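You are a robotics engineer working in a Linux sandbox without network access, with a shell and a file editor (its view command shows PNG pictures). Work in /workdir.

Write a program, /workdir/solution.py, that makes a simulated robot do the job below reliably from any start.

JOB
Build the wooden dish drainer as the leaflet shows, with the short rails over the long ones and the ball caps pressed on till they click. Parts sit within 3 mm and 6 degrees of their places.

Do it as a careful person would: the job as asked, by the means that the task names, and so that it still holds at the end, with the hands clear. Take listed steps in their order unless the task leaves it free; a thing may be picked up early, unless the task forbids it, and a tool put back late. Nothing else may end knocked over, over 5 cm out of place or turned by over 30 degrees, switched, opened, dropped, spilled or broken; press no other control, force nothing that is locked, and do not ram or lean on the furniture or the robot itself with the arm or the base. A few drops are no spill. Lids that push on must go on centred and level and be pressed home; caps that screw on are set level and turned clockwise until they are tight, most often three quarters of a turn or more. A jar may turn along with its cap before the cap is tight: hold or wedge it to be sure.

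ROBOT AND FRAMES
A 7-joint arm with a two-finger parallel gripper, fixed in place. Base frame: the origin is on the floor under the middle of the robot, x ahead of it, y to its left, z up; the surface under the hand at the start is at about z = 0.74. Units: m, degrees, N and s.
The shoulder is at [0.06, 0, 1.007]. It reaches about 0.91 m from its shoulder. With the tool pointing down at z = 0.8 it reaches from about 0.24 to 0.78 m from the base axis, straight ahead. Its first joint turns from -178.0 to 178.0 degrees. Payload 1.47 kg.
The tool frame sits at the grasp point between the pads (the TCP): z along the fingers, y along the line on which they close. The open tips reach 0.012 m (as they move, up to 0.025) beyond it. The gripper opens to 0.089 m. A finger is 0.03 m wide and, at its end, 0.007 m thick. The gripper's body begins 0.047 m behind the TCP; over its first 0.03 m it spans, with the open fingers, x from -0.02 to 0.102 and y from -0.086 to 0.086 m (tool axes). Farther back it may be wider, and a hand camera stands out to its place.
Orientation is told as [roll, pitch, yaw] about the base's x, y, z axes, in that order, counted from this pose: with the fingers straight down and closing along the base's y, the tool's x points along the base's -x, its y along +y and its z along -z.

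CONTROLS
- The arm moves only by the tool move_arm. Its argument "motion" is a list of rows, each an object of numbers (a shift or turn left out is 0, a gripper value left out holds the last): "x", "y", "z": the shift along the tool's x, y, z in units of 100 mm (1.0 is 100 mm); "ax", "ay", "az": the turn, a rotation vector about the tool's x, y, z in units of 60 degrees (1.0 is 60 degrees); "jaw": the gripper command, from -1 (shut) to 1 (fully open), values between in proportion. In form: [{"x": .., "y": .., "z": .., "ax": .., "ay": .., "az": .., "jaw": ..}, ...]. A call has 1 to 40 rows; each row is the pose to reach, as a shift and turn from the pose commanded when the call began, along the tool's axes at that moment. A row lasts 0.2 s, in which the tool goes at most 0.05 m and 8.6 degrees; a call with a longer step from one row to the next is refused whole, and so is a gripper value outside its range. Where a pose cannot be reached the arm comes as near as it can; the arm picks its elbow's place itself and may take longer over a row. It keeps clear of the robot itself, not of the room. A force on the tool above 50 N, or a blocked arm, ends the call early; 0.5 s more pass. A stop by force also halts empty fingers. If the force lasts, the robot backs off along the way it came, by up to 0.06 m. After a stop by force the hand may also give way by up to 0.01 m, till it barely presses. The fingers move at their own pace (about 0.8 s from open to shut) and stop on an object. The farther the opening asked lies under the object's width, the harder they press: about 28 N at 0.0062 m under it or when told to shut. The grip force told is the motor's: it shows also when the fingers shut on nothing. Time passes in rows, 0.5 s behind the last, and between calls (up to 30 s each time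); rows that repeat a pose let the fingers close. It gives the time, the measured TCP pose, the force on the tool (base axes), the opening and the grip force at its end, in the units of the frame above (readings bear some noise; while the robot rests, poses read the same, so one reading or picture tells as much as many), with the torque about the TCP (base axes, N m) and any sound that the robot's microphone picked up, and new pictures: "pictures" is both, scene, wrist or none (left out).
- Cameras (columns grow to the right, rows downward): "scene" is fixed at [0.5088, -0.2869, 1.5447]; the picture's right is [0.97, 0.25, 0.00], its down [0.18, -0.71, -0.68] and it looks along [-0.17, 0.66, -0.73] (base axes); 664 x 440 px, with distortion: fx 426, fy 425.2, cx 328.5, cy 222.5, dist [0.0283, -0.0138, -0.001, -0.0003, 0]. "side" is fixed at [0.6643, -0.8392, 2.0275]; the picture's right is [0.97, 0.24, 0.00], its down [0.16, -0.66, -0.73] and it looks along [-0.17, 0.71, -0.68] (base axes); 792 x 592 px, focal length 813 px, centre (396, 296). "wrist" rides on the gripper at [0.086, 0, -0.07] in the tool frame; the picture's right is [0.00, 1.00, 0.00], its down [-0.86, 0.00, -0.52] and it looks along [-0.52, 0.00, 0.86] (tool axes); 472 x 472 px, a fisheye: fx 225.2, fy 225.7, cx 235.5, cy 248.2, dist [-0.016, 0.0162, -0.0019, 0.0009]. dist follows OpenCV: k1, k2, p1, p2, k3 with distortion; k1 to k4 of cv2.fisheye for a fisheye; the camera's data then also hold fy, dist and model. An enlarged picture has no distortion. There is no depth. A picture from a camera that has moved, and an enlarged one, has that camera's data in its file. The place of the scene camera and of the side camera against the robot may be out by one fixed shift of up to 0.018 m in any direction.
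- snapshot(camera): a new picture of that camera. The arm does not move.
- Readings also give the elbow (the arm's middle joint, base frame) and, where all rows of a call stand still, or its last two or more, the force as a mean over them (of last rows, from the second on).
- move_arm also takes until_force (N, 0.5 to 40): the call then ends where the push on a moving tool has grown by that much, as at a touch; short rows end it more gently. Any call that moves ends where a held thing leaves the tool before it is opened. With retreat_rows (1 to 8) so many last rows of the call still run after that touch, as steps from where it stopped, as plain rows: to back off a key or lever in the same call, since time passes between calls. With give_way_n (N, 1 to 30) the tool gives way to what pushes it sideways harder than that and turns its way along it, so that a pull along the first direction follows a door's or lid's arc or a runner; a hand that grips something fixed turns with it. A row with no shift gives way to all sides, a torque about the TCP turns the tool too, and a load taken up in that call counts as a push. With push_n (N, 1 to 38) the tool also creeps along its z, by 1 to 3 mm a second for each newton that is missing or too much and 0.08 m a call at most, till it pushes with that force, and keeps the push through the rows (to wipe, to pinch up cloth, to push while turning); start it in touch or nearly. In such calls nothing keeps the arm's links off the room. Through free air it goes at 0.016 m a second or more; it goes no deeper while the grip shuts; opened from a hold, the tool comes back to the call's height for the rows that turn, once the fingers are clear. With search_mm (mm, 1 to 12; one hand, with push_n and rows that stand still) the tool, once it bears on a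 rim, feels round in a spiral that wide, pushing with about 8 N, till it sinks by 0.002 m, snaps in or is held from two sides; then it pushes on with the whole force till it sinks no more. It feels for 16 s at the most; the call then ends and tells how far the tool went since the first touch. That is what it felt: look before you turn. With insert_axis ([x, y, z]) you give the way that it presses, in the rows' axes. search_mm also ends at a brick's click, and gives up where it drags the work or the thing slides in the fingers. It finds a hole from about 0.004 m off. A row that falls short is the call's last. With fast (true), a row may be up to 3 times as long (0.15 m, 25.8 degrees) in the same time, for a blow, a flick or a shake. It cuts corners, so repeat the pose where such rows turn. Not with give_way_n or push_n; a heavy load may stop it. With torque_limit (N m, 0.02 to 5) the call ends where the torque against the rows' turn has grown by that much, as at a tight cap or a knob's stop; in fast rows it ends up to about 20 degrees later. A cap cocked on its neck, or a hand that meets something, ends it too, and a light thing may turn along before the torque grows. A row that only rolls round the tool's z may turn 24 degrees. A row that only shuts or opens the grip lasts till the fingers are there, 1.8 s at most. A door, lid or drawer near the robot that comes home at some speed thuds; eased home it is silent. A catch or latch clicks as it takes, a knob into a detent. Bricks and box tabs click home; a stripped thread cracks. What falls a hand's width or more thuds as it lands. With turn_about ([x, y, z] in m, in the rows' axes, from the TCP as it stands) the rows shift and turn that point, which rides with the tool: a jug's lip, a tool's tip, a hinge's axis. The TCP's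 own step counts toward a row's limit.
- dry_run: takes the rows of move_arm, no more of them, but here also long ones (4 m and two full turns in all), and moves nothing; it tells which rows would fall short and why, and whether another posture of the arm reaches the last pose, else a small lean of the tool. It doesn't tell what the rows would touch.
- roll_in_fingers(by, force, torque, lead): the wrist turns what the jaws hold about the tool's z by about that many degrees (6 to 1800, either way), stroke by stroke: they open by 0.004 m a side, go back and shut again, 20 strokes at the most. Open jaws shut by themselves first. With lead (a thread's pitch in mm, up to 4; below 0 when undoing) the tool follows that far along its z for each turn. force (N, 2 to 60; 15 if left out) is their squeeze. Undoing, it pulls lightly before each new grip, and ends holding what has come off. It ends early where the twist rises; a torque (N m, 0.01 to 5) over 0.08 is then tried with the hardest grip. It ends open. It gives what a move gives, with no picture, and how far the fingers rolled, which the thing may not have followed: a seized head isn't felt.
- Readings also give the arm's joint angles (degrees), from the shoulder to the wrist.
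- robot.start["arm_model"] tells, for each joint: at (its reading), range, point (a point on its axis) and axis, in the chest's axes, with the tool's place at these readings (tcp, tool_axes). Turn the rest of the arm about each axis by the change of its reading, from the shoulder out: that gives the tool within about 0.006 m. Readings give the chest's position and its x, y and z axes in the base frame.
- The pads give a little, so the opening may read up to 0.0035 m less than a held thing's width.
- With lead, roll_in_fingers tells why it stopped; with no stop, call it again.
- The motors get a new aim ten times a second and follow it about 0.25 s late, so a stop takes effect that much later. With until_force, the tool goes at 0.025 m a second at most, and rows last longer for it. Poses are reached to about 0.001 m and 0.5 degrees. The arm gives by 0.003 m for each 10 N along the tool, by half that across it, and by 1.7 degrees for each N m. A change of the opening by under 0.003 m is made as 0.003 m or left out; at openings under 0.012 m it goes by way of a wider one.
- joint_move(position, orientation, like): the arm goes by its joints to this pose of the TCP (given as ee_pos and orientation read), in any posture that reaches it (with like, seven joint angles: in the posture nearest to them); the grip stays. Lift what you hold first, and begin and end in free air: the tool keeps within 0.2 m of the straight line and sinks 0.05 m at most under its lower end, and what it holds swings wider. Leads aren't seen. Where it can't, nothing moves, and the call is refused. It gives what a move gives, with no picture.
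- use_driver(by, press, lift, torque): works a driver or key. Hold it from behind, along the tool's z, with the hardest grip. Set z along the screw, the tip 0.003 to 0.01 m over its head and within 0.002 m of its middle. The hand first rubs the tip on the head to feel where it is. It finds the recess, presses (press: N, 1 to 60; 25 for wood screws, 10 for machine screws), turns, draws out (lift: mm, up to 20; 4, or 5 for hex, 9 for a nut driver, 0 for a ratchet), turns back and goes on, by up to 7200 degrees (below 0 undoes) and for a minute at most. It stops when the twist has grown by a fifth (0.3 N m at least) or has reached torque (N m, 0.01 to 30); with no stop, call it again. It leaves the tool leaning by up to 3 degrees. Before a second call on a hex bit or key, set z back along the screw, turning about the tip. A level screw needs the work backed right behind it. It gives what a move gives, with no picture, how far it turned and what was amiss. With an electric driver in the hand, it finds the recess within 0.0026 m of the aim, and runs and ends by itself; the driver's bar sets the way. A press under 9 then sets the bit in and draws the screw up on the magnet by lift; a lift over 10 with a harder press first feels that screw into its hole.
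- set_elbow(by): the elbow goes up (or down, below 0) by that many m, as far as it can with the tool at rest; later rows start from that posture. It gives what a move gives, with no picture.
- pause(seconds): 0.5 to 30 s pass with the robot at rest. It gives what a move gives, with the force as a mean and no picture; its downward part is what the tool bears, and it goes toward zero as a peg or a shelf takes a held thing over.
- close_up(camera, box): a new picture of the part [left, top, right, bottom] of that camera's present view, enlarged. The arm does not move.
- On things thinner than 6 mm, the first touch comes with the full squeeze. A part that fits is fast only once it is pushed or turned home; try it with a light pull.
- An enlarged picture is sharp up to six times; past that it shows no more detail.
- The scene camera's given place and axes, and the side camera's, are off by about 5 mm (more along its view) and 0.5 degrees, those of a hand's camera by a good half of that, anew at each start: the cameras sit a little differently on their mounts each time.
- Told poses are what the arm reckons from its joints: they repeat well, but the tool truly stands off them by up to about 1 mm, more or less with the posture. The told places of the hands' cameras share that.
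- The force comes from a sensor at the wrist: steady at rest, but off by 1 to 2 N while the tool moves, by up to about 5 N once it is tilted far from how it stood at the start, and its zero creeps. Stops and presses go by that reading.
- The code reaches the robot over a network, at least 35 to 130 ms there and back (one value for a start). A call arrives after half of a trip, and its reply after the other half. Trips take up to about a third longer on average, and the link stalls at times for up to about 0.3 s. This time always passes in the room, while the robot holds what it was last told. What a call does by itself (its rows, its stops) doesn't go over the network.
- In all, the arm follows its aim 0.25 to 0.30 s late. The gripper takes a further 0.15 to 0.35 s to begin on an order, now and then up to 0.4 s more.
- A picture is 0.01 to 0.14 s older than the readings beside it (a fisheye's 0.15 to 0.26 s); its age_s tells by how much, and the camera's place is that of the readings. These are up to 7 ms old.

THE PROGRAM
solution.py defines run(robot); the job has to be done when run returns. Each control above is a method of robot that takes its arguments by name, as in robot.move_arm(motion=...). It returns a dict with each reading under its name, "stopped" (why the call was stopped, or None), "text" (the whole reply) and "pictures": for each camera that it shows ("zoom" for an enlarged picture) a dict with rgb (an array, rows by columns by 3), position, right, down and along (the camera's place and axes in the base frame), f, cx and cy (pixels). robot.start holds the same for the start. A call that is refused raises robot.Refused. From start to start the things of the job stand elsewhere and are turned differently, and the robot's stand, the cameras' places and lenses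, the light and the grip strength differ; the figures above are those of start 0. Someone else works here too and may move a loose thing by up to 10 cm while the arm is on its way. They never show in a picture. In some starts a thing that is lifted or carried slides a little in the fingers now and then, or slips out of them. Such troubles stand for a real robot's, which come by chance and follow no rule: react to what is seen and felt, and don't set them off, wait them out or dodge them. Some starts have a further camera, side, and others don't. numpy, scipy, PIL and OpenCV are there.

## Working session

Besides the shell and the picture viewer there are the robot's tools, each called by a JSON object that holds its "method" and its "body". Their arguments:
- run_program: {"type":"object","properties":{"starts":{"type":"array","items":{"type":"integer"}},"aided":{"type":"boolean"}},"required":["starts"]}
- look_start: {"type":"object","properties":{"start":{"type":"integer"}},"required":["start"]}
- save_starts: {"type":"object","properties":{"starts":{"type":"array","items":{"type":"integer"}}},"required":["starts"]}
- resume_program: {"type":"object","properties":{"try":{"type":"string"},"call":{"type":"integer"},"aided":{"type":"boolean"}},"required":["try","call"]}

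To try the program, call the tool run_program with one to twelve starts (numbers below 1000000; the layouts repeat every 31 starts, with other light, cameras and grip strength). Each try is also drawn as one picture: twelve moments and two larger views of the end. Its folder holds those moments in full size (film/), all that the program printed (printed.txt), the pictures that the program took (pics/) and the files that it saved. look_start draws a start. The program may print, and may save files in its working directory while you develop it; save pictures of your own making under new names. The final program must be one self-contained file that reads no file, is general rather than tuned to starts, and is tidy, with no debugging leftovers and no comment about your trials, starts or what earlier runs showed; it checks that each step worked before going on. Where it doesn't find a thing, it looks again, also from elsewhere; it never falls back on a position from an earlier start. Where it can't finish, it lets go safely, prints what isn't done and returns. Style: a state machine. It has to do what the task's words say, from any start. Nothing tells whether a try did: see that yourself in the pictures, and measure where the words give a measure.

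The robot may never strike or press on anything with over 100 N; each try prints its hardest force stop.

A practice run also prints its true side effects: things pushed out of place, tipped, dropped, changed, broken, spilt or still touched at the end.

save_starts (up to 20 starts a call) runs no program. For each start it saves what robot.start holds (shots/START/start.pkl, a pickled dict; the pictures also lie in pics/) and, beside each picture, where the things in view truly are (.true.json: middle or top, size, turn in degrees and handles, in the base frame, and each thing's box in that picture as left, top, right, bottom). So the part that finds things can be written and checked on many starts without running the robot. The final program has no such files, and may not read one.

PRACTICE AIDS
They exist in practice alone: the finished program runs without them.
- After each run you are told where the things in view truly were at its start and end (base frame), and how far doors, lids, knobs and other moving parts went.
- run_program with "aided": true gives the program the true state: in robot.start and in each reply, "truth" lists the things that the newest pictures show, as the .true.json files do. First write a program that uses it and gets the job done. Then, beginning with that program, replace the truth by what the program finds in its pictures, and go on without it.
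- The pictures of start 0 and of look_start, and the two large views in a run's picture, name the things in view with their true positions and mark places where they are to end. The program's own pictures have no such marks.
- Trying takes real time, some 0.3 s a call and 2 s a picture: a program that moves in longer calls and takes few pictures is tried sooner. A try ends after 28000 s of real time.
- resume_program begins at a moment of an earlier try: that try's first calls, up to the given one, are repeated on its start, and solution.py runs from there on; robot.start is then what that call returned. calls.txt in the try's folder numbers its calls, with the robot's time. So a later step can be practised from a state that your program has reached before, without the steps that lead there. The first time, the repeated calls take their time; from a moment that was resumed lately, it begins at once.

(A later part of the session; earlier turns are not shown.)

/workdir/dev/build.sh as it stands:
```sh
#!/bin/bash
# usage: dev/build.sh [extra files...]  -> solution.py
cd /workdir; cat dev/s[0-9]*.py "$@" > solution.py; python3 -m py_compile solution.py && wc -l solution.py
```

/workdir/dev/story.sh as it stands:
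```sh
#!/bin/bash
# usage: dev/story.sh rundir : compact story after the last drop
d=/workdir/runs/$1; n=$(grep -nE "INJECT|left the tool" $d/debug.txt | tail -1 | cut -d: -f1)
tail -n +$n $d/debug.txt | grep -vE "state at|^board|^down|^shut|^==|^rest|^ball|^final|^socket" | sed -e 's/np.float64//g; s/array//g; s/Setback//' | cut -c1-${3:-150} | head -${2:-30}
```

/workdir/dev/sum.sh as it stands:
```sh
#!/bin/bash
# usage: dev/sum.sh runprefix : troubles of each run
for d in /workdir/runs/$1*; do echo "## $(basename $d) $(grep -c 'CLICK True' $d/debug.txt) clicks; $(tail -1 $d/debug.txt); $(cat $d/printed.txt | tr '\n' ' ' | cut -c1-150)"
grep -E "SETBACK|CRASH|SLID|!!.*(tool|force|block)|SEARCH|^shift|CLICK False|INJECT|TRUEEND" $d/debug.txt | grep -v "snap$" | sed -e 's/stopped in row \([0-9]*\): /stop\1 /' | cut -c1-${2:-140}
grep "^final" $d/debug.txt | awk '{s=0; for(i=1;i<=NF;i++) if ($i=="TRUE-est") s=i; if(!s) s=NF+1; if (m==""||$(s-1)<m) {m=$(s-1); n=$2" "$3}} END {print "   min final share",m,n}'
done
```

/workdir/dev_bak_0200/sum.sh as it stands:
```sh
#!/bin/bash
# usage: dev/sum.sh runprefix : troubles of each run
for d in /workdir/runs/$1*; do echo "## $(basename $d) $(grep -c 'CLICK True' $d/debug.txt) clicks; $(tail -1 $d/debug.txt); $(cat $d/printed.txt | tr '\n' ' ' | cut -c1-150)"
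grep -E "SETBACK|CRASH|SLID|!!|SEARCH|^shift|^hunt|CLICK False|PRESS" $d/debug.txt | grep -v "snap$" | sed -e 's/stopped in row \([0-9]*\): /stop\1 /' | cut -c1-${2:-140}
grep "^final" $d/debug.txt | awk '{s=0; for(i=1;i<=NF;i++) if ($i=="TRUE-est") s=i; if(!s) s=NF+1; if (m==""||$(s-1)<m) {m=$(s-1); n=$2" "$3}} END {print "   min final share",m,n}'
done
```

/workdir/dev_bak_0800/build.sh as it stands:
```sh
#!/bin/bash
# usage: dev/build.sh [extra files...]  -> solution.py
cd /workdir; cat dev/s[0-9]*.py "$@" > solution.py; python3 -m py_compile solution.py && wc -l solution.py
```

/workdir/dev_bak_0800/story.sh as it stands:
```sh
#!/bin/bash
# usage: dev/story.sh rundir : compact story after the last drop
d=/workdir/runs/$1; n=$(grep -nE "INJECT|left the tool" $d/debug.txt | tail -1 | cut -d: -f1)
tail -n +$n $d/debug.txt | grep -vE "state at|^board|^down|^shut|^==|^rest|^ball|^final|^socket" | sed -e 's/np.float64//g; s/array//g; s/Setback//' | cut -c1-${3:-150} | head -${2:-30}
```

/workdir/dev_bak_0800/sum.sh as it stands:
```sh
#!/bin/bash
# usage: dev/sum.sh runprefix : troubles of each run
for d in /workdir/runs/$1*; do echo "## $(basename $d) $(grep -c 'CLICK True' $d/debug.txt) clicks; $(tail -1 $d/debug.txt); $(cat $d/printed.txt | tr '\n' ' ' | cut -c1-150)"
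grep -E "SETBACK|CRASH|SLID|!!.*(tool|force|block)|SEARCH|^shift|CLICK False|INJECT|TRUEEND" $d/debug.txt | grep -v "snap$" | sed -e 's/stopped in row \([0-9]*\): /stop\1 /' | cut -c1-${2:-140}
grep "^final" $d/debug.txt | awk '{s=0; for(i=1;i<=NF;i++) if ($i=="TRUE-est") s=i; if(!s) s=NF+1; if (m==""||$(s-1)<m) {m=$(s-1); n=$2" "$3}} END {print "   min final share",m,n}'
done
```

{"method": "resume_program", "body": {"try": "034_start157", "call": 655, "aided": true}}

```text
start 157: the program ran to its end; ended at 1946 s after 319 calls; force stops 0; side effects: none; picture: runs/039_start157/film.png
truly, at the start (base frame, m): drilled drainer board middle [0.526, 0.03, 0.752], turned -93.0 degrees; plate peg middle [0.46, -0.195, 0.807], turned -90.0 degrees; plate peg middle [0.46, -0.265, 0.807], turned -90.0 degrees; plate peg middle [0.46, -0.335, 0.807], turned -90.0 degrees; plate peg middle [0.52, -0.195, 0.807], turned -90.0 degrees; plate peg middle [0.52, -0.265, 0.807], turned -90.0 degrees; plate peg middle [0.52, -0.335, 0.807], turned -90.0 degrees; corner post middle [0.6, -0.178, 0.8], turned -90.0 degrees; corner post middle [0.6, -0.236, 0.8], turned -90.0 degrees; corner post middle [0.6, -0.294, 0.8], turned -90.0 degrees; corner post middle [0.6, -0.352, 0.8], turned -90.0 degrees; long rail middle [0.467, 0.478, 0.767], turned 4.0 degrees; short rail middle [0.472, 0.422, 0.767], turned 4.0 degrees; long rail middle [0.476, 0.367, 0.767], turned 4.0 degrees; short rail middle [0.481, 0.311, 0.767], turned 4.0 degrees; cutlery pot middle [0.369, -0.3, 0.807], turned 162.0 degrees
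truly, at the end (base frame, m): drilled drainer board middle [0.525, 0.03, 0.752], turned -93.0 degrees; plate peg middle [0.568, 0.072, 0.801], turned -3.0 degrees; plate peg middle [0.49, 0.12, 0.801], turned 21.0 degrees; plate peg middle [0.486, 0.032, 0.801], turned 19.0 degrees; plate peg middle [0.57, 0.116, 0.801], turned -43.0 degrees; plate peg middle [0.565, 0.028, 0.801], turned -170.0 degrees; plate peg middle [0.488, 0.076, 0.801], turned -2.0 degrees; corner post middle [0.635, 0.156, 0.794], turned -43.0 degrees; corner post middle [0.621, -0.107, 0.794], turned -9.0 degrees; corner post middle [0.431, 0.167, 0.794], turned 88.0 degrees; corner post middle [0.417, -0.096, 0.794], turned -77.0 degrees; long rail middle [0.424, 0.036, 0.815], turned -93.0 degrees; short rail middle [0.519, -0.102, 0.825], turned -3.0 degrees; long rail middle [0.628, 0.025, 0.815], turned 87.0 degrees; short rail middle [0.533, 0.162, 0.825], turned -3.0 degrees; cutlery pot middle [0.521, -0.041, 0.801], turned 113.0 degrees
The dish drainer is built.
```

```bash
cd /workdir && for r in 038_start164 039_start157; do sed 's/np.float64//g; s/array//g' runs/$r/debug.txt | grep -v '^board\|state at' | head -42 | cut -c1-210; echo; done
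```

```text
== choose long rail 987.8 [ 74.3  30.5  -0.3  80.2   0.   64.1 -38.5]
== hunt long rail 987.8 [ 74.3  30.5  -0.3  80.2   0.   64.1 -38.5]
hunt [0.2531 0.5778 0.772 ] [((0.82), 'RailOnEdge', ([0.228, 0.598, 0.781])), ((0.81), 'RailOnEdge', ([0.228, 0.598, 0.782])), ((0.75), 'RailOnEdge', ([0.233, 0.594, 0.782])), ((0.75), 'RailOnEdge', ([0.233, 0.
== study long rail 996.1 [ 60.   -5.3   7.2 139.5  35.6  27.8 -64.4]
measure RailOnEdge [(0.32, (0.25)), (0.31, (0.24)), (0.3, (0.22)), (0.3, (0.25)), (0.54, (0.59)), (0.54, (0.59)), (0.48, (0.53)), (0.48, (0.54))]
study long rail [0.2299 0.5975 0.7699] [ 0.35  0.28  0.38  0.4  -0.36 -0.03] 541 0.5939
   pic 1 tilt 2.2 TRUE-est [-0.1 -0.1  0.1] tilt 90 yaw -45.0
== choose long rail 1019.6 [  51.8   20.2   18.7  102.6  -15.7   52.1 -131.2]
== approach long rail 1019.6 [  51.8   20.2   18.7  102.6  -15.7   52.1 -131.2]
shift 7.4981 [74.02  0.62  0.81  1.91 -1.06 61.01] 0.042
approach long rail [0.2298 0.5976 0.7699] [-0.02  0.17  0.    0.    0.    0.11] 111 0.3426
   pic 2 tilt 2.2 TRUE-est [-0.1 -0.2  0.1] tilt 90 yaw -45.0
== pick long rail 1039.0 [ 66.1  35.7   9.3  88.6  -4.3  55.1 -59.3]
down None [0.1847 0.0573 0.2119] [-0.2  0.5  0.3]
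shut 0.0099 [-0.16  0.43  0.56]
== set_down long rail 1047.3 [ 65.1  31.   11.   82.7  -4.1  65.7 -58.7]
rest stopped in row 32: t [-0.29  0.42  1.47] [0.8 0.9 0.1]
== study long rail 1064.2 [ 45.9  19.2  -3.  108.9  35.3  46.7  -0.2]
measure Rail [(0.72, (0.6)), (0.72, (0.61)), (0.71, (0.61)), (0.71, (0.61)), (0.35, (0.17)), (0.35, (0.17)), (0.35, (0.14)), (0.35, (0.13))]
study long rail [0.4298 0.4496 0.764 ] [-0.4  -0.03  1.1  -0.81 -0.09  0.1 ] 522 0.6084
   pic 3 tilt 0.8 TRUE-est [0.2 0.5 0. ] tilt 0 yaw -160.0
== choose long rail 1084.1 [  51.2   17.7    4.   107.    -8.1   53.2 -106.3]
== approach long rail 1084.1 [  51.2   17.7    4.   107.    -8.1   53.2 -106.3]
hold 1.9229 [ 50.57   0.58   0.79   0.06   0.1  -30.46] 0.042
approach long rail [0.4293 0.4498 0.764 ] [-0.51  0.27  0.    0.    0.    0.09] 184 0.6216
   pic 4 tilt 0.1 TRUE-est [0.7 0.2 0. ] tilt 0 yaw -160.0
== pick long rail 1104.5 [ 63.3  26.6 -15.1  96.    7.6  58.5  25.8]
down None [-0.7394  0.1687  0.2096] [-0.2  0.2  0.5]
shut 0.024 [-0.14  0.43  0.6 ]
== carry long rail 1115.0 [ 63.5  26.3 -15.4  95.9   7.7  59.   25.8]
goal [58.19  0.64  0.84  0.05 -0.23 71.12]
== align long rail 1119.9 [ 54.4  37.9   5.3  76.8  -3.4  65.4 -69.3]
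stayed long rail [0.3967 0.5451 0.8604] [ 0.63 -0.98  0.18  0.09  0.14  0.16] 223 0.6143
   pic 5 tilt 0.3 TRUE-est [ 1.3 -0.1  0.6] tilt 0 yaw -51.0
== insert long rail 1122.4 [ 54.3  38.    5.3  76.7  -3.4  65.2 -69.3]
in stopped in row 14: t [-0.1324  0.2175 -0.2122] [ 0.03 -0.14  1.01]
== release long rail 1127.7 [ 54.2  40.9   5.5  80.4  -4.4  58.5 -69. ]
seated long rail 0.5466
== choose long rail 1131.4 [ 53.8  37.6   6.1  77.   -4.3  65.2 -69.2]
== approach long rail 1131.4 [ 53.8  37.6   6.1  77.   -4.3  65.2 -69.2]
hold 5.2954 [ 93.22   0.74   0.78 -15.7  -12.39 -51.71] 0.042
approach long rail [0.0498 0.7623 0.762 ] [-0.55  0.34  0.    0.    0.    0.02] 237 0.8201

== choose short rail 1316.1 [ 15.8  11.3   3.5 116.2  -0.9  53.   22.6]
== hunt short rail 1316.1 [ 15.8  11.3   3.5 116.2  -0.9  53.   22.6]
hunt [0.5345 0.1639 0.772 ] [((0.94), 'RailOnEdge', ([0.527, 0.237, 0.751])), ((0.94), 'RailOnEdge', ([0.527, 0.238, 0.751])), ((0.86), 'RailOnEdge', ([0.535, 0.236, 0.751])), ((0.86), 'RailOnEdge', ([0.536, 0.
== study short rail 1326.2 [ 12.9  11.1  -6.1 108.2  17.4  60.4  87.8]
measure RailOnEdge [(0.3, (0.06)), (0.3, (0.07)), (0.3, (0.2)), (0.3, (0.19)), (0.8, (0.68)), (0.8, (0.67)), (0.72, (0.6)), (0.72, (0.6))]
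study short rail [0.5254 0.2367 0.7395] [ 0.81 -0.06 -0.39  0.99 -0.15 -0.02] 608 0.6771
   pic 1 tilt 1.1 TRUE-est [-0.6 -0.9  0.5] tilt 90 yaw -11.0
== choose short rail 1346.5 [ 45.1  41.7   1.8  78.8 -28.2  70.9 120. ]
== approach short rail 1346.5 [ 45.1  41.7   1.8  78.8 -28.2  70.9 120. ]
shift 7.5393 [ 26.95   0.52   0.78   0.25   0.32 -37.81] 0.042
approach short rail [0.5265 0.2371 0.7395] [1.02 0.22 0.   0.   0.   0.05] 129 0.4708
   pic 2 tilt 0.4 TRUE-est [-1.6 -1.1  0.5] tilt 90 yaw -11.0
== pick short rail 1362.6 [ 10.3  23.6  17.5 115.   -9.6  43.1  44.4]
down None [ 0.1013 -0.0501  0.4436] [ 0.1 -0.3 -0.1]
shut 0.0101 [ 0.13 -0.23  0.02]
== set_down short rail 1369.8 [ 10.3  22.1  17.6 114.4  -8.7  45.2  43.6]
rest stopped in row 10: t [ 0.7881 -0.1307  1.0671] [ 0.1 -0.2  0.1]
== study short rail 1381.8 [-35.7  35.    9.5  87.4  -4.   83.9 -85.1]
measure Rail [(0.66, (0.57)), (0.66, (0.57)), (0.65, (0.57)), (0.65, (0.57)), (0.39, (0.29)), (0.39, (0.29)), (0.39, (0.29)), (0.39, (0.28))]
study short rail [ 0.501  -0.2339  0.7669] [ 0.46  0.64  0.97  0.08  0.05 -0.14] 457 0.5727
   pic 3 tilt 0.1 TRUE-est [-1.  -0.1  0.1] tilt 0 yaw 60.0
== choose short rail 1395.4 [-29.6  13.1 -11.4 116.2  22.4  51.1  83.3]
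== approach short rail 1395.4 [-29.6  13.1 -11.4 116.2  22.4  51.1  83.3]
hold -0.2635 [-27.94   0.5    0.79  -0.01   0.    88.36] 0.042
approach short rail [ 0.5004 -0.2339  0.7669] [-0.61  0.02  0.    0.    0.    0.01] 209 0.7917
   pic 4 tilt 0.0 TRUE-est [-0.4 -0.1  0.1] tilt 0 yaw 60.0
== pick short rail 1415.0 [-39.1  17.8  11.5 120.7  -5.3  42.1 -84.4]
down None [-0.2252  0.3044 -0.4375] [ 0.1 -0.3 -0.3]
shut 0.0242 [ 0.03 -0.26 -0.15]
== carry short rail 1422.0 [-39.1  17.2  11.5 120.8  -5.1  42.6 -85. ]
goal [ 18.85   0.5    0.85   0.22   0.01 -21.65]
== align short rail 1426.8 [ -2.9  10.7  22.8 116.1  -5.   54.3  25.3]
stayed short rail [0.5333 0.1623 0.8741] [-0.17 -0.7   0.68  0.05 -0.01 -0.49] 139 0.5367
   pic 5 tilt 0.2 TRUE-est [-1.3 -1.3 -0.1] tilt 0 yaw -3.0
== insert short rail 1429.4 [ -2.7  11.3  22.6 115.6  -5.2  54.3  26.3]
in stopped in row 11: t [0.727  0.3587 0.1461] [-0.44 -0.36  1.24]
== release short rail 1434.7 [ -5.1  16.6  25.  118.7  -9.4  46.8  29.3]
seated short rail 0.4808
== choose short rail 1438.7 [ -5.8  11.4  25.9 115.7  -5.9  54.4  26.8]
== approach short rail 1438.7 [ -5.8  11.4  25.9 115.7  -5.9  54.4  26.8]
hold 0.9296 [ 43.95   0.61   0.78   0.    -0.   -39.55] 0.042
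approach short rail [0.4729 0.4237 0.762 ] [ 0.51 -0.44  0.    0.    0.    0.12] 198 0.7388
```

```bash
cd /workdir && dev/build.sh dev/dbg.py dev/e9.py
```

```text
2376 solution.py
```

{"method": "run_program", "body": {"starts": [44,45,46,47,49,51], "aided": true}}

```text
start 44: the program ran to its end; ended at 982 s after 432 calls; force stops 0; side effects: none; picture: runs/040_start44/film.png
truly, at the start (base frame, m): drilled drainer board middle [0.51, 0.0, 0.752], turned -90.0 degrees; plate peg middle [0.46, -0.245, 0.807], turned -90.0 degrees; plate peg middle [0.46, -0.315, 0.807], turned -90.0 degrees; plate peg middle [0.46, -0.385, 0.807], turned -90.0 degrees; plate peg middle [0.52, -0.245, 0.807], turned -90.0 degrees; plate peg middle [0.52, -0.315, 0.807], turned -90.0 degrees; plate peg middle [0.52, -0.385, 0.807], turned -90.0 degrees; corner post middle [0.6, -0.228, 0.8], turned -90.0 degrees; corner post middle [0.6, -0.286, 0.8], turned -90.0 degrees; corner post middle [0.6, -0.344, 0.8], turned -90.0 degrees; corner post middle [0.6, -0.402, 0.8], turned -90.0 degrees; long rail middle [0.475, 0.406, 0.767], turned 8.0 degrees; short rail middle [0.483, 0.351, 0.767], turned 8.0 degrees; long rail middle [0.491, 0.295, 0.767], turned 8.0 degrees; short rail middle [0.499, 0.24, 0.767], turned 8.0 degrees; cutlery pot middle [0.37, -0.375, 0.807], turned -90.0 degrees
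truly, at the end (base frame, m): drilled drainer board middle [0.51, 0.0, 0.752], turned -90.0 degrees; plate peg middle [0.55, 0.044, 0.801], turned 0.0 degrees; plate peg middle [0.47, 0.088, 0.801], turned 64.0 degrees; plate peg middle [0.46, -0.385, 0.807], turned -90.0 degrees; plate peg middle [0.55, 0.088, 0.801], turned -45.0 degrees; plate peg middle [0.55, 0.0, 0.801], turned 83.0 degrees; plate peg middle [0.561, -0.274, 0.758], turned 162.0 degrees; corner post middle [0.6, -0.228, 0.8], turned -90.0 degrees; corner post middle [0.6, -0.286, 0.8], turned -90.0 degrees; corner post middle [0.6, -0.344, 0.8], turned -90.0 degrees; corner post middle [0.6, -0.402, 0.8], turned -90.0 degrees; long rail middle [0.475, 0.406, 0.767], turned 8.0 degrees; short rail middle [0.483, 0.351, 0.767], turned 8.0 degrees; long rail middle [0.491, 0.295, 0.767], turned 8.0 degrees; short rail middle [0.499, 0.24, 0.767], turned 8.0 degrees; cutlery pot middle [0.37, -0.375, 0.807], turned -90.0 degrees
Not done: 2 x peg, 4 x post, 2 x long rail, 2 x short rail, 4 x ball cap, 1 x cutlery pot still to be fitted (a peg cannot be brought into a good hold).

start 45: the program ran to its end; ended at 1514 s after 770 calls; force stops 0; side effects: drainer knob1 is still touched; picture: runs/040_start45/film.png
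truly, at the start (base frame, m): drilled drainer board middle [0.366, -0.308, 0.752], turned -130.0 degrees; plate peg middle [0.152, -0.428, 0.807], turned -135.0 degrees; plate peg middle [0.103, -0.477, 0.807], turned -135.0 degrees; plate peg middle [0.053, -0.527, 0.807], turned -135.0 degrees; plate peg middle [0.194, -0.47, 0.807], turned -135.0 degrees; plate peg middle [0.145, -0.52, 0.807], turned -135.0 degrees; plate peg middle [0.095, -0.569, 0.807], turned -135.0 degrees; corner post middle [0.263, -0.515, 0.8], turned -135.0 degrees; corner post middle [0.222, -0.556, 0.8], turned -135.0 degrees; corner post middle [0.181, -0.597, 0.8], turned -135.0 degrees; corner post middle [0.14, -0.638, 0.8], turned -135.0 degrees; long rail middle [0.641, 0.026, 0.767], turned -47.0 degrees; short rail middle [0.6, -0.012, 0.767], turned -47.0 degrees; long rail middle [0.559, -0.05, 0.767], turned -47.0 degrees; short rail middle [0.518, -0.089, 0.767], turned -47.0 degrees; cutlery pot middle [-0.004, -0.456, 0.807], turned -135.0 degrees
truly, at the end (base frame, m): drilled drainer board middle [0.366, -0.308, 0.752], turned -130.0 degrees; plate peg middle [0.425, -0.3, 0.801], turned 14.0 degrees; plate peg middle [0.391, -0.215, 0.801], turned -84.0 degrees; plate peg middle [0.335, -0.283, 0.801], turned -145.0 degrees; plate peg middle [0.453, -0.266, 0.801], turned -5.0 degrees; plate peg middle [0.397, -0.334, 0.801], turned -159.0 degrees; plate peg middle [0.363, -0.249, 0.801], turned -6.0 degrees; corner post middle [0.529, -0.271, 0.794], turned -22.0 degrees; corner post middle [0.361, -0.475, 0.794], turned -99.0 degrees; corner post middle [0.372, -0.142, 0.794], turned -39.0 degrees; corner post middle [0.203, -0.345, 0.794], turned -115.0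 degrees; long rail middle [0.288, -0.243, 0.815], turned 50.0 degrees; short rail middle [0.282, -0.41, 0.825], turned -40.0 degrees; long rail middle [0.445, -0.373, 0.815], turned -130.0 degrees; short rail middle [0.45, -0.206, 0.825], turned -40.0 degrees; cutlery pot middle [-0.003, -0.456, 0.807], turned -135.0 degrees
Not done: 4 x ball cap, 1 x cutlery pot still to be fitted (no free way).

start 46: the program ran to its end; ended at 1852 s after 952 calls; force stops 0; side effects: none; picture: runs/040_start46/film.png
truly, at the start (base frame, m): drilled drainer board middle [0.394, 0.454, 0.752], turned -39.0 degrees; plate peg middle [0.534, 0.258, 0.807], turned -45.0 degrees; plate peg middle [0.583, 0.208, 0.807], turned -45.0 degrees; plate peg middle [0.633, 0.159, 0.807], turned -45.0 degrees; plate peg middle [0.576, 0.3, 0.807], turned -45.0 degrees; plate peg middle [0.626, 0.251, 0.807], turned -45.0 degrees; plate peg middle [0.675, 0.201, 0.807], turned -45.0 degrees; corner post middle [0.621, 0.369, 0.8], turned -45.0 degrees; corner post middle [0.662, 0.328, 0.8], turned -45.0 degrees; corner post middle [0.703, 0.287, 0.8], turned -45.0 degrees; corner post middle [0.744, 0.246, 0.8], turned -45.0 degrees; long rail middle [0.121, 0.735, 0.767], turned 46.0 degrees; short rail middle [0.161, 0.696, 0.767], turned 46.0 degrees; long rail middle [0.201, 0.657, 0.767], turned 46.0 degrees; short rail middle [0.242, 0.618, 0.767], turned 46.0 degrees; cutlery pot middle [0.551, 0.125, 0.807], turned -99.0 degrees
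truly, at the end (base frame, m): drilled drainer board middle [0.394, 0.454, 0.752], turned -39.0 degrees; plate peg middle [0.386, 0.513, 0.801], turned 36.0 degrees; plate peg middle [0.301, 0.479, 0.801], turned -6.0 degrees; plate peg middle [0.369, 0.423, 0.801], turned 51.0 degrees; plate peg middle [0.351, 0.541, 0.801], turned 75.0 degrees; plate peg middle [0.419, 0.485, 0.801], turned 36.0 degrees; plate peg middle [0.335, 0.451, 0.801], turned 85.0 degrees; corner post middle [0.357, 0.617, 0.794], turned 51.0 degrees; corner post middle [0.561, 0.45, 0.794], turned 21.0 degrees; corner post middle [0.227, 0.459, 0.794], turned 65.0 degrees; corner post middle [0.432, 0.292, 0.794], turned -61.0 degrees; long rail middle [0.33, 0.376, 0.815], turned -39.0 degrees; short rail middle [0.498, 0.371, 0.825], turned 51.0 degrees; long rail middle [0.459, 0.534, 0.815], turned -39.0 degrees; short rail middle [0.292, 0.538, 0.825], turned 51.0 degrees; cutlery pot middle [0.551, 0.125, 0.807], turned -99.0 degrees
Not done: 4 x ball cap, 1 x cutlery pot still to be fitted (a ball cap cannot be found).

start 47: the program ran to its end; ended at 1046 s after 506 calls; force stops 0; side effects: none; picture: runs/040_start47/film.png
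truly, at the start (base frame, m): drilled drainer board middle [0.488, 0.05, 0.752], turned -92.0 degrees; plate peg middle [0.41, -0.195, 0.807], turned -90.0 degrees; plate peg middle [0.41, -0.265, 0.807], turned -90.0 degrees; plate peg middle [0.41, -0.335, 0.807], turned -90.0 degrees; plate peg middle [0.47, -0.195, 0.807], turned -90.0 degrees; plate peg middle [0.47, -0.265, 0.807], turned -90.0 degrees; plate peg middle [0.47, -0.335, 0.807], turned -90.0 degrees; corner post middle [0.55, -0.178, 0.8], turned -90.0 degrees; corner post middle [0.55, -0.236, 0.8], turned -90.0 degrees; corner post middle [0.55, -0.294, 0.8], turned -90.0 degrees; corner post middle [0.55, -0.352, 0.8], turned -90.0 degrees; long rail middle [0.465, 0.49, 0.767], turned 2.0 degrees; short rail middle [0.467, 0.434, 0.767], turned 2.0 degrees; long rail middle [0.468, 0.378, 0.767], turned 2.0 degrees; short rail middle [0.47, 0.322, 0.767], turned 2.0 degrees; cutlery pot middle [0.347, -0.276, 0.807], turned 13.0 degrees
truly, at the end (base frame, m): drilled drainer board middle [0.487, 0.05, 0.752], turned -92.0 degrees; plate peg middle [0.529, 0.094, 0.801], turned -174.0 degrees; plate peg middle [0.45, 0.139, 0.801], turned -91.0 degrees; plate peg middle [0.448, 0.051, 0.801], turned 13.0 degrees; plate peg middle [0.53, 0.137, 0.801], turned -47.0 degrees; plate peg middle [0.527, 0.049, 0.801], turned -129.0 degrees; plate peg middle [0.449, 0.096, 0.801], turned -2.0 degrees; corner post middle [0.639, 0.122, 0.75], turned -34.0 degrees; corner post middle [0.55, -0.236, 0.8], turned -90.0 degrees; corner post middle [0.55, -0.294, 0.8], turned -90.0 degrees; corner post middle [0.55, -0.352, 0.8], turned -90.0 degrees; long rail middle [0.465, 0.49, 0.767], turned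 2.0 degrees; short rail middle [0.467, 0.434, 0.767], turned 2.0 degrees; long rail middle [0.468, 0.378, 0.767], turned 2.0 degrees; short rail middle [0.47, 0.322, 0.767], turned 2.0 degrees; cutlery pot middle [0.347, -0.276, 0.807], turned 13.0 degrees
Not done: 4 x post, 2 x long rail, 2 x short rail, 4 x ball cap, 1 x cutlery pot still to be fitted (a post cannot be brought into a good hold).

start 49: the program ran to its end; ended at 1038 s after 497 calls; force stops 0; side effects: none; picture: runs/040_start49/film.png
truly, at the start (base frame, m): drilled drainer board middle [0.446, 0.418, 0.752], turned -44.0 degrees; plate peg middle [0.569, 0.223, 0.807], turned -45.0 degrees; plate peg middle [0.619, 0.173, 0.807], turned -45.0 degrees; plate peg middle [0.668, 0.124, 0.807], turned -45.0 degrees; plate peg middle [0.612, 0.265, 0.807], turned -45.0 degrees; plate peg middle [0.661, 0.216, 0.807], turned -45.0 degrees; plate peg middle [0.711, 0.166, 0.807], turned -45.0 degrees; corner post middle [0.656, 0.334, 0.8], turned -45.0 degrees; corner post middle [0.697, 0.293, 0.8], turned -45.0 degrees; corner post middle [0.738, 0.252, 0.8], turned -45.0 degrees; corner post middle [0.779, 0.211, 0.8], turned -45.0 degrees; long rail middle [0.124, 0.743, 0.767], turned 45.0 degrees; short rail middle [0.164, 0.703, 0.767], turned 45.0 degrees; long rail middle [0.203, 0.663, 0.767], turned 45.0 degrees; short rail middle [0.242, 0.623, 0.767], turned 45.0 degrees; cutlery pot middle [0.598, 0.067, 0.807], turned -45.0 degrees
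truly, at the end (base frame, m): drilled drainer board middle [0.446, 0.418, 0.752], turned -44.0 degrees; plate peg middle [0.442, 0.477, 0.801], turned 31.0 degrees; plate peg middle [0.355, 0.45, 0.801], turned 1.0 degrees; plate peg middle [0.419, 0.389, 0.801], turned -71.0 degrees; plate peg middle [0.41, 0.508, 0.801], turned -14.0 degrees; plate peg middle [0.474, 0.447, 0.801], turned 46.0 degrees; plate peg middle [0.387, 0.419, 0.801], turned 46.0 degrees; corner post middle [0.422, 0.583, 0.794], turned 12.0 degrees; corner post middle [0.827, 0.387, 0.75], turned 9.0 degrees; corner post middle [0.738, 0.252, 0.8], turned -45.0 degrees; corner post middle [0.779, 0.211, 0.8], turned -45.0 degrees; long rail middle [0.124, 0.743, 0.767], turned 45.0 degrees; short rail middle [0.164, 0.703, 0.767], turned 45.0 degrees; long rail middle [0.203, 0.663, 0.767], turned 45.0 degrees; short rail middle [0.242, 0.623, 0.767], turned 45.0 degrees; cutlery pot middle [0.598, 0.066, 0.807], turned -43.0 degrees
Not done: 3 x post, 2 x long rail, 2 x short rail, 4 x ball cap, 1 x cutlery pot still to be fitted (a post cannot be brought into a good hold).

start 51: the program ran to its end; ended at 2042 s after 855 calls; force stops 0; side effects: none; picture: runs/040_start51/film.png
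truly, at the start (base frame, m): drilled drainer board middle [0.419, 0.45, 0.752], turned -46.0 degrees; plate peg middle [0.569, 0.223, 0.807], turned -45.0 degrees; plate peg middle [0.619, 0.173, 0.807], turned -45.0 degrees; plate peg middle [0.668, 0.124, 0.807], turned -45.0 degrees; plate peg middle [0.612, 0.265, 0.807], turned -45.0 degrees; plate peg middle [0.661, 0.216, 0.807], turned -45.0 degrees; plate peg middle [0.711, 0.166, 0.807], turned -45.0 degrees; corner post middle [0.656, 0.334, 0.8], turned -45.0 degrees; corner post middle [0.697, 0.293, 0.8], turned -45.0 degrees; corner post middle [0.738, 0.252, 0.8], turned -45.0 degrees; corner post middle [0.779, 0.211, 0.8], turned -45.0 degrees; long rail middle [0.096, 0.727, 0.767], turned 54.0 degrees; short rail middle [0.141, 0.694, 0.767], turned 54.0 degrees; long rail middle [0.186, 0.661, 0.767], turned 54.0 degrees; short rail middle [0.232, 0.629, 0.767], turned 54.0 degrees; cutlery pot middle [0.598, 0.067, 0.807], turned -45.0 degrees
truly, at the end (base frame, m): drilled drainer board middle [0.419, 0.45, 0.752], turned -46.0 degrees; plate peg middle [0.417, 0.51, 0.801], turned 33.0 degrees; plate peg middle [0.329, 0.486, 0.801], turned -1.0 degrees; plate peg middle [0.39, 0.423, 0.801], turned 44.0 degrees; plate peg middle [0.386, 0.541, 0.801], turned -12.0 degrees; plate peg middle [0.447, 0.478, 0.801], turned 143.0 degrees; plate peg middle [0.359, 0.454, 0.801], turned 44.0 degrees; corner post middle [0.401, 0.616, 0.794], turned 73.0 degrees; corner post middle [0.584, 0.426, 0.794], turned 30.0 degrees; corner post middle [0.254, 0.475, 0.794], turned 15.0 degrees; corner post middle [0.437, 0.285, 0.794], turned -34.0 degrees; long rail middle [0.345, 0.38, 0.815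], turned -46.0 degrees; short rail middle [0.511, 0.355, 0.825], turned 44.0 degrees; long rail middle [0.492, 0.522, 0.815], turned 134.0 degrees; short rail middle [0.327, 0.546, 0.825], turned 44.0 degrees; cutlery pot middle [0.598, 0.067, 0.807], turned -46.0 degrees
Not done: 4 x ball cap, 1 x cutlery pot still to be fitted (a ball cap cannot be brought into a good hold).
```

```bash
cd /workdir && dev/sum.sh 040 170 | grep -v "injected drop\|^shift\|^SLID\|!! call"
```

```text
## 040_start44 0 clicks; cpu 301.8055 calls 432; Not done: 2 x peg, 4 x post, 2 x long rail, 2 x short rail, 4 x ball cap, 1 x cutlery pot still to be fitted (a peg cannot be brought into a good hold
INJECT peg 2 13 18 call 64
SETBACK Setback('stop15 the held thing left the tool; the commanded pose is now the measured one') 
INJECT peg 4 3 20 call 202
SETBACK Setback('a peg lies where the hand cannot get at it') 
SETBACK Setback('a peg lies where the hand cannot get at it') 
SETBACK Setback('the hand met something on its way to a peg') 
SETBACK Setback('a peg lies where the hand cannot get at it') 
SETBACK Setback('a peg lies where the hand cannot get at it') 
SETBACK Setback('a peg lies where the hand cannot get at it') 
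SETBACK Setback('a peg lies where the hand cannot get at it') 
SETBACK Setback('a peg lies where the hand cannot get at it') 
SETBACK Setback('a peg lies where the hand cannot get at it') 
SETBACK Setback('a peg lies where the hand cannot get at it') 
SETBACK Setback('a peg lies where the hand cannot get at it') 
SETBACK Setback('a peg lies where the hand cannot get at it') 
TRUEEND 15 [(388.2, 'long rail', [-384.8, 42.8, -27.5], 0), (335.9, 'short rail', [-330.4, 53.9, -27.5], 0), (283.4, 'long rail', [-274.9, -37.0, -58.0], 0)] [(138.6, 'cu
   min final share  
## 040_start45 0 clicks; cpu 343.8706 calls 770; Not done: 4 x ball cap, 1 x cutlery pot still to be fitted (no free way). 
INJECT peg 0 2 16 call 28
SETBACK Setback('stop15 the held thing left the tool; the commanded pose is now the measured one') 
INJECT peg 1 10 19 call 125
INJECT peg 4 12 19 call 212
SETBACK Setback('stop8 the held thing left the tool; the commanded pose is now the measured one') 
INJECT long rail 11 5 23 call 431
INJECT short rail 12 4 10 call 484
INJECT short rail 13 20 23 call 580
SETBACK Setback('a short rail is not where it was') 
INJECT ball cap 14 12 30 call 670
SETBACK Setback('no free way') 
SETBACK Setback('no free way') 
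SETBACK Setback('no free way') 
SETBACK Setback('no free way') 
SETBACK Setback('no free way') 
SETBACK Setback('no free way') 
SETBACK Setback('no free way') 
SETBACK Setback('no free way') 
SETBACK Setback('no free way') 
SETBACK Setback('no free way') 
SETBACK Setback('no free way') 
SETBACK Setback('no free way') 
SETBACK Setback('no free way') 
SETBACK Setback('no free way') 
SETBACK Setback('no free way') 
SETBACK Setback('no free way') 
SETBACK Setback('no free way') 
SETBACK Setback('no free way') 
SETBACK Setback('no free way') 
SETBACK Setback('no free way') 
SETBACK Setback('no free way') 
SETBACK Setback('no free way') 
SETBACK Setback('no free way') 
SETBACK Setback('no free way') 
SETBACK Setback('no free way') 
SETBACK Setback('no free way') 
TRUEEND 15 [(234.6, 'cutlery pot', [216.8, -88.7, 12.5], 0), (0.8, 'corner post', [-0.1, 0.7, -0.5], 0), (0.7, 'long rail', [-0.7, 0.2, -0.0], 0)] [(234.6, 'cutlery pot',
   min final share  
## 040_start46 0 clicks; cpu 400.1488 calls 952; Not done: 4 x ball cap, 1 x cutlery pot still to be fitted (a ball cap cannot be found). 
INJECT peg 0 10 16 call 29
SETBACK Setback('a peg is not where it was') 
INJECT peg 4 7 19 call 172
INJECT post 8 22 25 call 272
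SETBACK Setback('stop3 the held thing left the tool; the commanded pose is now the measured one') 
SETBACK Setback('a post is not where it was') 
INJECT post 9 12 15 call 348
INJECT long rail 10 24 47 call 434
INJECT long rail 11 3 46 call 515
INJECT short rail 13 7 22 call 635
INJECT ball cap 14 8 28 call 722
SETBACK Setback('a ball cap cannot be found') 
SETBACK Setback('a ball cap cannot be found') 
SETBACK Setback('a ball cap cannot be found') 
SETBACK Setback('a ball cap cannot be found') 
SETBACK Setback('a ball cap cannot be found') 
SETBACK Setback('a ball cap cannot be found') 
SETBACK Setback('a ball cap cannot be found') 
SETBACK Setback('a ball cap cannot be found') 
SETBACK Setback('a ball cap cannot be found') 
SETBACK Setback('a ball cap cannot be found') 
SETBACK Setback('a ball cap cannot be found') 
SETBACK Setback('a ball cap cannot be found') 
SETBACK Setback('a ball cap cannot be found') 
SETBACK Setback('a ball cap cannot be found') 
SETBACK Setback('a ball cap cannot be found') 
SETBACK Setback('a ball cap cannot be found') 
SETBACK Setback('a ball cap cannot be found') 
SETBACK Setback('a ball cap cannot be found') 
SETBACK Setback('a ball cap cannot be found') 
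SETBACK Setback('a ball cap cannot be found') 
SETBACK Setback('a ball cap cannot be found') 
SETBACK Setback('a ball cap cannot be found') 
SETBACK Setback('a ball cap cannot be found') 
SETBACK Setback('a ball cap cannot be found') 
TRUEEND 15 [(205.3, 'cutlery pot', [197.8, -53.8, 12.5], 0), (1.6, 'short rail', [1.0, 1.2, -0.0], 0), (0.8, 'long rail', [-0.3, 0.7, -0.0], 180)] [(205.3, 'cutlery pot',
   min final share  
## 040_start47 0 clicks; cpu 280.4627 calls 506; Not done: 4 x post, 2 x long rail, 2 x short rail, 4 x ball cap, 1 x cutlery pot still to be fitted (a post cannot be brought into a good hold). 
INJECT peg 1 3 18 call 46
INJECT peg 2 8 21 call 118
INJECT post 6 14 23 call 254
SETBACK Setback('stop3 the held thing left the tool; the commanded pose is now the measured one') 
SETBACK Setback('a post lies where the hand cannot get at it') 
SETBACK Setback('a post lies where the hand cannot get at it') 
SETBACK Setback('a post lies where the hand cannot get at it') 
SETBACK Setback('a post lies where the hand cannot get at it') 
SETBACK Setback('a post lies where the hand cannot get at it') 
SETBACK Setback('a post lies where the hand cannot get at it') 
SETBACK Setback('a post lies where the hand cannot get at it') 
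SETBACK Setback('a post lies where the hand cannot get at it') 
SETBACK Setback('a post lies where the hand cannot get at it') 
SETBACK Setback('a post lies where the hand cannot get at it') 
SETBACK Setback('a post lies where the hand cannot get at it') 
SETBACK Setback('a post lies where the hand cannot get at it') 
SETBACK Setback('a post lies where the hand cannot get at it') 
SETBACK Setback('a post is not where it was') 
SETBACK Setback('a post is not where it was') 
SETBACK Setback('a post cannot be found') 
SETBACK Setback('a post lies where the hand cannot get at it') 
TRUEEND 15 [(301.6, 'long rail', [-300.0, -15.3, -27.5], 0), (247.4, 'short rail', [-245.9, -0.5, -27.5], 0), (243.0, 'corner post', [236.5, 55.6, 5.5], 0)] [(213.8, 'cut
   min final share  
## 040_start49 0 clicks; cpu 355.2596 calls 497; Not done: 3 x post, 2 x long rail, 2 x short rail, 4 x ball cap, 1 x cutlery pot still to be fitted (a post cannot be brought into a good hold). 
INJECT peg 5 4 19 call 127
INJECT post 6 11 19 call 197
INJECT post 7 3 14 call 305
SETBACK Setback('a post lies where the hand cannot get at it') 
SETBACK Setback('a post lies where the hand cannot get at it') 
SETBACK Setback('a post lies where the hand cannot get at it') 
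SETBACK Setback('a post lies where the hand cannot get at it') 
SETBACK Setback('a post lies where the hand cannot get at it') 
SETBACK Setback('a post lies where the hand cannot get at it') 
SETBACK Setback('a post lies where the hand cannot get at it') 
SETBACK Setback('a post lies where the hand cannot get at it') 
SETBACK Setback('a post lies where the hand cannot get at it') 
SETBACK Setback('a post lies where the hand cannot get at it') 
SETBACK Setback('a post lies where the hand cannot get at it') 
SETBACK Setback('a post lies where the hand cannot get at it') 
SETBACK Setback('a post lies where the hand cannot get at it') 
SETBACK Setback('a post lies where the hand cannot get at it') 
SETBACK Setback('a post lies where the hand cannot get at it') 
TRUEEND 15 [(332.2, 'long rail', [-327.1, -2.7, -58.0], 0), (276.7, 'short rail', [-270.5, -2.0, -58.0], 0), (247.1, 'corner post', [247.0, -6.2, 5.5], 0)] [(227.5, 'cutl
   min final share  
## 040_start51 0 clicks; cpu 751.0979 calls 855; Not done: 4 x ball cap, 1 x cutlery pot still to be fitted (a ball cap cannot be brought into a good hold). 
INJECT peg 2 8 18 call 69
INJECT post 6 14 18 call 200
SETBACK Setback('a post does not go in') 
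SEARCH None [10.27  7.74 26.05] [ -0.53   2.22 -15.11]
SETBACK Setback('a post does not go in') 
SEARCH None [ 0.85 -3.97 14.78] [0.93 1.69 0.3 ]
SETBACK Setback('a post does not go in') 
INJECT post 9 13 16 call 375
INJECT long rail 10 30 41 call 448
INJECT long rail 11 32 48 call 528
INJECT ball cap 14 20 25 call 657
SETBACK Setback('a ball cap lies where the hand cannot get at it') 
SETBACK Setback('a ball cap lies where the hand cannot get at it') 
SETBACK Setback('a ball cap lies where the hand cannot get at it') 
SETBACK Setback('a ball cap lies where the hand cannot get at it') 
SETBACK Setback('a ball cap lies where the hand cannot get at it') 
SETBACK Setback('a ball cap lies where the hand cannot get at it') 
SETBACK Setback('a ball cap lies where the hand cannot get at it') 
SETBACK Setback('a ball cap lies where the hand cannot get at it') 
SETBACK Setback('a ball cap lies where the hand cannot get at it') 
SETBACK Setback('a ball cap lies where the hand cannot get at it') 
SETBACK Setback('a ball cap lies where the hand cannot get at it') 
SETBACK Setback('a ball cap lies where the hand cannot get at it') 
SETBACK Setback('a ball cap lies where the hand cannot get at it') 
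SETBACK Setback('a ball cap lies where the hand cannot get at it') 
SETBACK Setback('a ball cap lies where the hand cannot get at it') 
TRUEEND 15 [(271.0, 'cutlery pot', [268.5, -34.8, 12.5], 0), (0.9, 'long rail', [-0.8, 0.5, -0.0], 180), (0.8, 'short rail', [0.7, 0.3, -0.0], 0)] [(271.0, 'cutlery pot',
   min final share  
```

```bash
cd /workdir; sed 's/np.float64//g; s/array//g' runs/040_start45/debug.txt | awk '/INJECT ball/{f=1} f' | grep -v '^board\|state at' | head -50 | cut -c1-210; dev/story.sh 040_start44 30 200
```

```text
INJECT ball cap 14 12 30 call 670
SETBACK Setback('injected drop') 
== recover ball cap 1317.2 [-41.4 -14.    4.3 142.3  -3.   50.4  68.9]
== choose ball cap 1322.6 [-41.4 -14.    4.3 142.3  -3.   50.4  68.9]
== hunt ball cap 1322.6 [-41.4 -14.    4.3 142.3  -3.   50.4  68.9]
ball [ 0.3452 -0.2349  0.777 ] 0.6018
hunt [ 0.3552 -0.2369  0.772 ] [((-0.01), 'Cap', ([ 0.345, -0.235,  0.777]))]
== study ball cap 1339.9 [ -23.9  -32.3  -31.4  147.7   -7.3   67.1 -118.8]
ball [ 0.3452 -0.2379  0.777 ] 0.7708
ball [ 0.3452 -0.2349  0.777 ] 0.6864
ball [ 0.3452 -0.2379  0.777 ] 0.7675
measure Cap [(1.04, (0.53)), (1.04, (0.53)), (1.0, (0.53)), (0.99, (0.54))]
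study ball cap [ 0.3381 -0.2319  0.7842] [ 0.03  0.06  0.09 -0.38 -0.45  0.  ] 350 0.5319
   pic 57 tilt 131.6 
== choose ball cap 1360.0 [-34.1 -19.4   6.9 145.4  -0.4  57.3 -38.8]
== approach ball cap 1360.0 [-34.1 -19.4   6.9 145.4  -0.4  57.3 -38.8]
shift 153.6524 [ -40.18    0.36    0.79   11.18   -2.36 -179.77] 0.044
approach ball cap [ 0.3378 -0.232   0.7842] [-0.26 -0.03  0.    0.    0.    0.78] 117 0.65
   pic 58 tilt 131.6 
== pick ball cap 1377.8 [-71.  -17.8  24.3 144.9  23.5  53.1 157.8]
down None [-0.1944 -0.1065  0.4002] [ 0.4 -0.1 -0.5]
shut 0.026 [ 0.39 -0.15 -0.61]
== set_down ball cap 1389.5 [-72.4 -19.   25.2 143.9  23.8  55.3 157. ]
rest stopped in row 9: th [-0.04 -0.6  -2.32] [ 0.4 -0.3 -0.5]
== study ball cap 1403.3 [-89.3  29.6  13.2  97.1  -4.4  83.9   5.7]
ball [ 0.1531 -0.4307  0.78  ] 0.7993
ball [ 0.1531 -0.4307  0.78  ] 0.8
ball [ 0.1531 -0.4247  0.78  ] 0.7036
measure Cap [(1.07, (0.65)), (0.99, (0.65)), (0.95, (0.65)), (0.84, (0.65))]
study ball cap [ 0.1531 -0.438   0.7815] [ 0.05 -0.1   0.13  0.39 -0.79  0.  ] 382 0.6519
   pic 59 tilt 109.3 
== choose ball cap 1419.9 [ -91.8   -7.8   12.9  147.9  -13.6   34.3 -111.7]
== approach ball cap 1419.9 [ -91.8   -7.8   12.9  147.9  -13.6   34.3 -111.7]
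shift 41.0299 [-77.72   0.43   0.8   -2.18 -14.12 171.24] 0.044
approach ball cap [ 0.1528 -0.4383  0.7815] [-0.34 -0.25  0.    0.    0.    0.11] 84 0.5915
   pic 60 tilt 109.3 
== pick ball cap 1433.0 [ -84.5   -1.8    7.1  147.7   -6.3   20.3 -165.3]
down None [0.3482 0.0199 0.4362] [ 0.5 -0.1 -0.5]
shut 0.0255 [ 0.7  -0.16 -0.22]
== set_down ball cap 1440.2 [ -84.3    0.3    6.6  148.    -6.9   17.8 -165. ]
SETBACK Setback('no free way') 
== recover ball cap 1440.2 [ -84.3    0.3    6.6  148.    -6.9   17.8 -165. ]
== set_down ball cap 1443.2 [ -84.3    0.3    6.6  148.    -6.9   17.8 -165. ]
SETBACK Setback('no free way') 
== recover ball cap 1443.2 [ -84.3    0.3    6.6  148.    -6.9   17.8 -165. ]
== set_down ball cap 1446.1 [ -84.3    0.3    6.6  148.    -6.9   17.8 -165. ]
SETBACK Setback('no free way') 
== recover ball cap 1446.1 [ -84.3    0.3    6.6  148.    -6.9   17.8 -165. ]
== set_down ball cap 1449.0 [ -84.3    0.3    6.6  148.    -6.9   17.8 -165. ]
SETBACK Setback('no free way') 
INJECT peg 4 3 20 call 202
SETBACK ('injected drop') 
hunt [ 0.5461 -0.2722  0.772 ] [((0.87), 'Rod', ([ 0.562, -0.313,  0.758])), ((0.84), 'Rod', ([ 0.561, -0.313,  0.759])), ((0.83), 'Rod', ([ 0.561, -0.314,  0.758])), ((0.82), 'Rod', ([ 0.561, -0.313,
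measure Rod [(0.87, (0.56)), (0.85, (0.56)), (0.85, (0.58)), (0.84, (0.58))]
study peg [ 0.5694 -0.2593  0.7581] [-0.16 -0.11 -0.38  0.58  0.14  0.  ] 339 0.5557
   pic 18 tilt 90.1 TRUE-est [-0.3 -0.3  0. ] tilt 90 yaw 171.0
PUSH False [ 0.5613 -0.3137  0.758 ] [  5.12 -44.71   0.  ] [ -26.14    0.55    0.78    0.76   -0.68 -147.32]
   pushed None [ 0.3329 -0.5722 -0.0394] [ 0.   0.3 -0.3]
measure Rod [(0.74, (0.73)), (0.73, (0.73)), (0.62, (0.41)), (0.59, (0.38))]
study peg [ 0.5778 -0.3048  0.758 ] [ 0.66  0.12 -0.88  0.66 -0.47  0.  ] 375 0.7267
   pic 19 tilt 90.1 TRUE-est [-0.5 -0.1  0. ] tilt 90 yaw 165.0
PUSH False [ 0.5635 -0.3579  0.758 ] [  0.29 110.     0.  ] [-40.67   0.66   0.78   1.11   2.05  40.52]
   pushed None [ 0.2026 -0.3651 -0.0297] [ 0.2 -0.1 -0.4]
measure Rod [(0.56, (0.62)), (0.56, (0.61)), (0.52, (0.4)), (0.5, (0.48))]
study peg [ 0.5433 -0.3009  0.758 ] [0.91 0.31 0.28 0.63 0.4  0.  ] 286 0.6217
   pic 20 tilt 90.1 TRUE-est [0.1 0.1 0.1] tilt 90 yaw 160.0
SETBACK ('a peg lies where the hand cannot get at it') 
measure Rod [(0.55, (0.6)), (0.53, (0.6)), (0.49, (0.6)), (0.48, (0.6))]
study peg [ 0.5433 -0.3007  0.7581] [0.32 0.13 1.06 1.34 1.82 0.  ] 287 0.5979
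   pic 21 tilt 90.1 TRUE-est [ 0.1 -0.1 -0. ] tilt 90 yaw 160.0
SETBACK ('a peg lies where the hand cannot get at it') 
measure Rod [(0.62, (0.57)), (0.6, (0.52)), (0.53, (0.57)), (0.52, (0.4))]
study peg [ 0.5432 -0.3005  0.7579] [0.11 0.98 0.43 0.73 0.11 0.  ] 304 0.5672
   pic 22 tilt 90.0 TRUE-est [ 0.2 -0.3  0.1] tilt 90 yaw 160.0
shift 144.6301 [-19.64   0.56   0.78 -55.01   0.11 -90.12] 0.017
approach peg [ 0.5803 -0.1973  0.7579] [-0.21 -0.27  0.    0.    0.   -0.12] 95 0.5337
   pic 23 tilt 90.0 TRUE-est [0.4 0.  0.1] tilt 90 yaw 160.0
SETBACK ('the hand met something on its way to a peg') 
measure Rod [(0.59, (0.6)), (0.58, (0.57)), (0.51, (0.51)), (0.5, (0.59))]
study peg [ 0.5433 -0.3008  0.7584] [-0.08  0.42  0.41  0.7   0.36  0.  ] 317 0.6004
```

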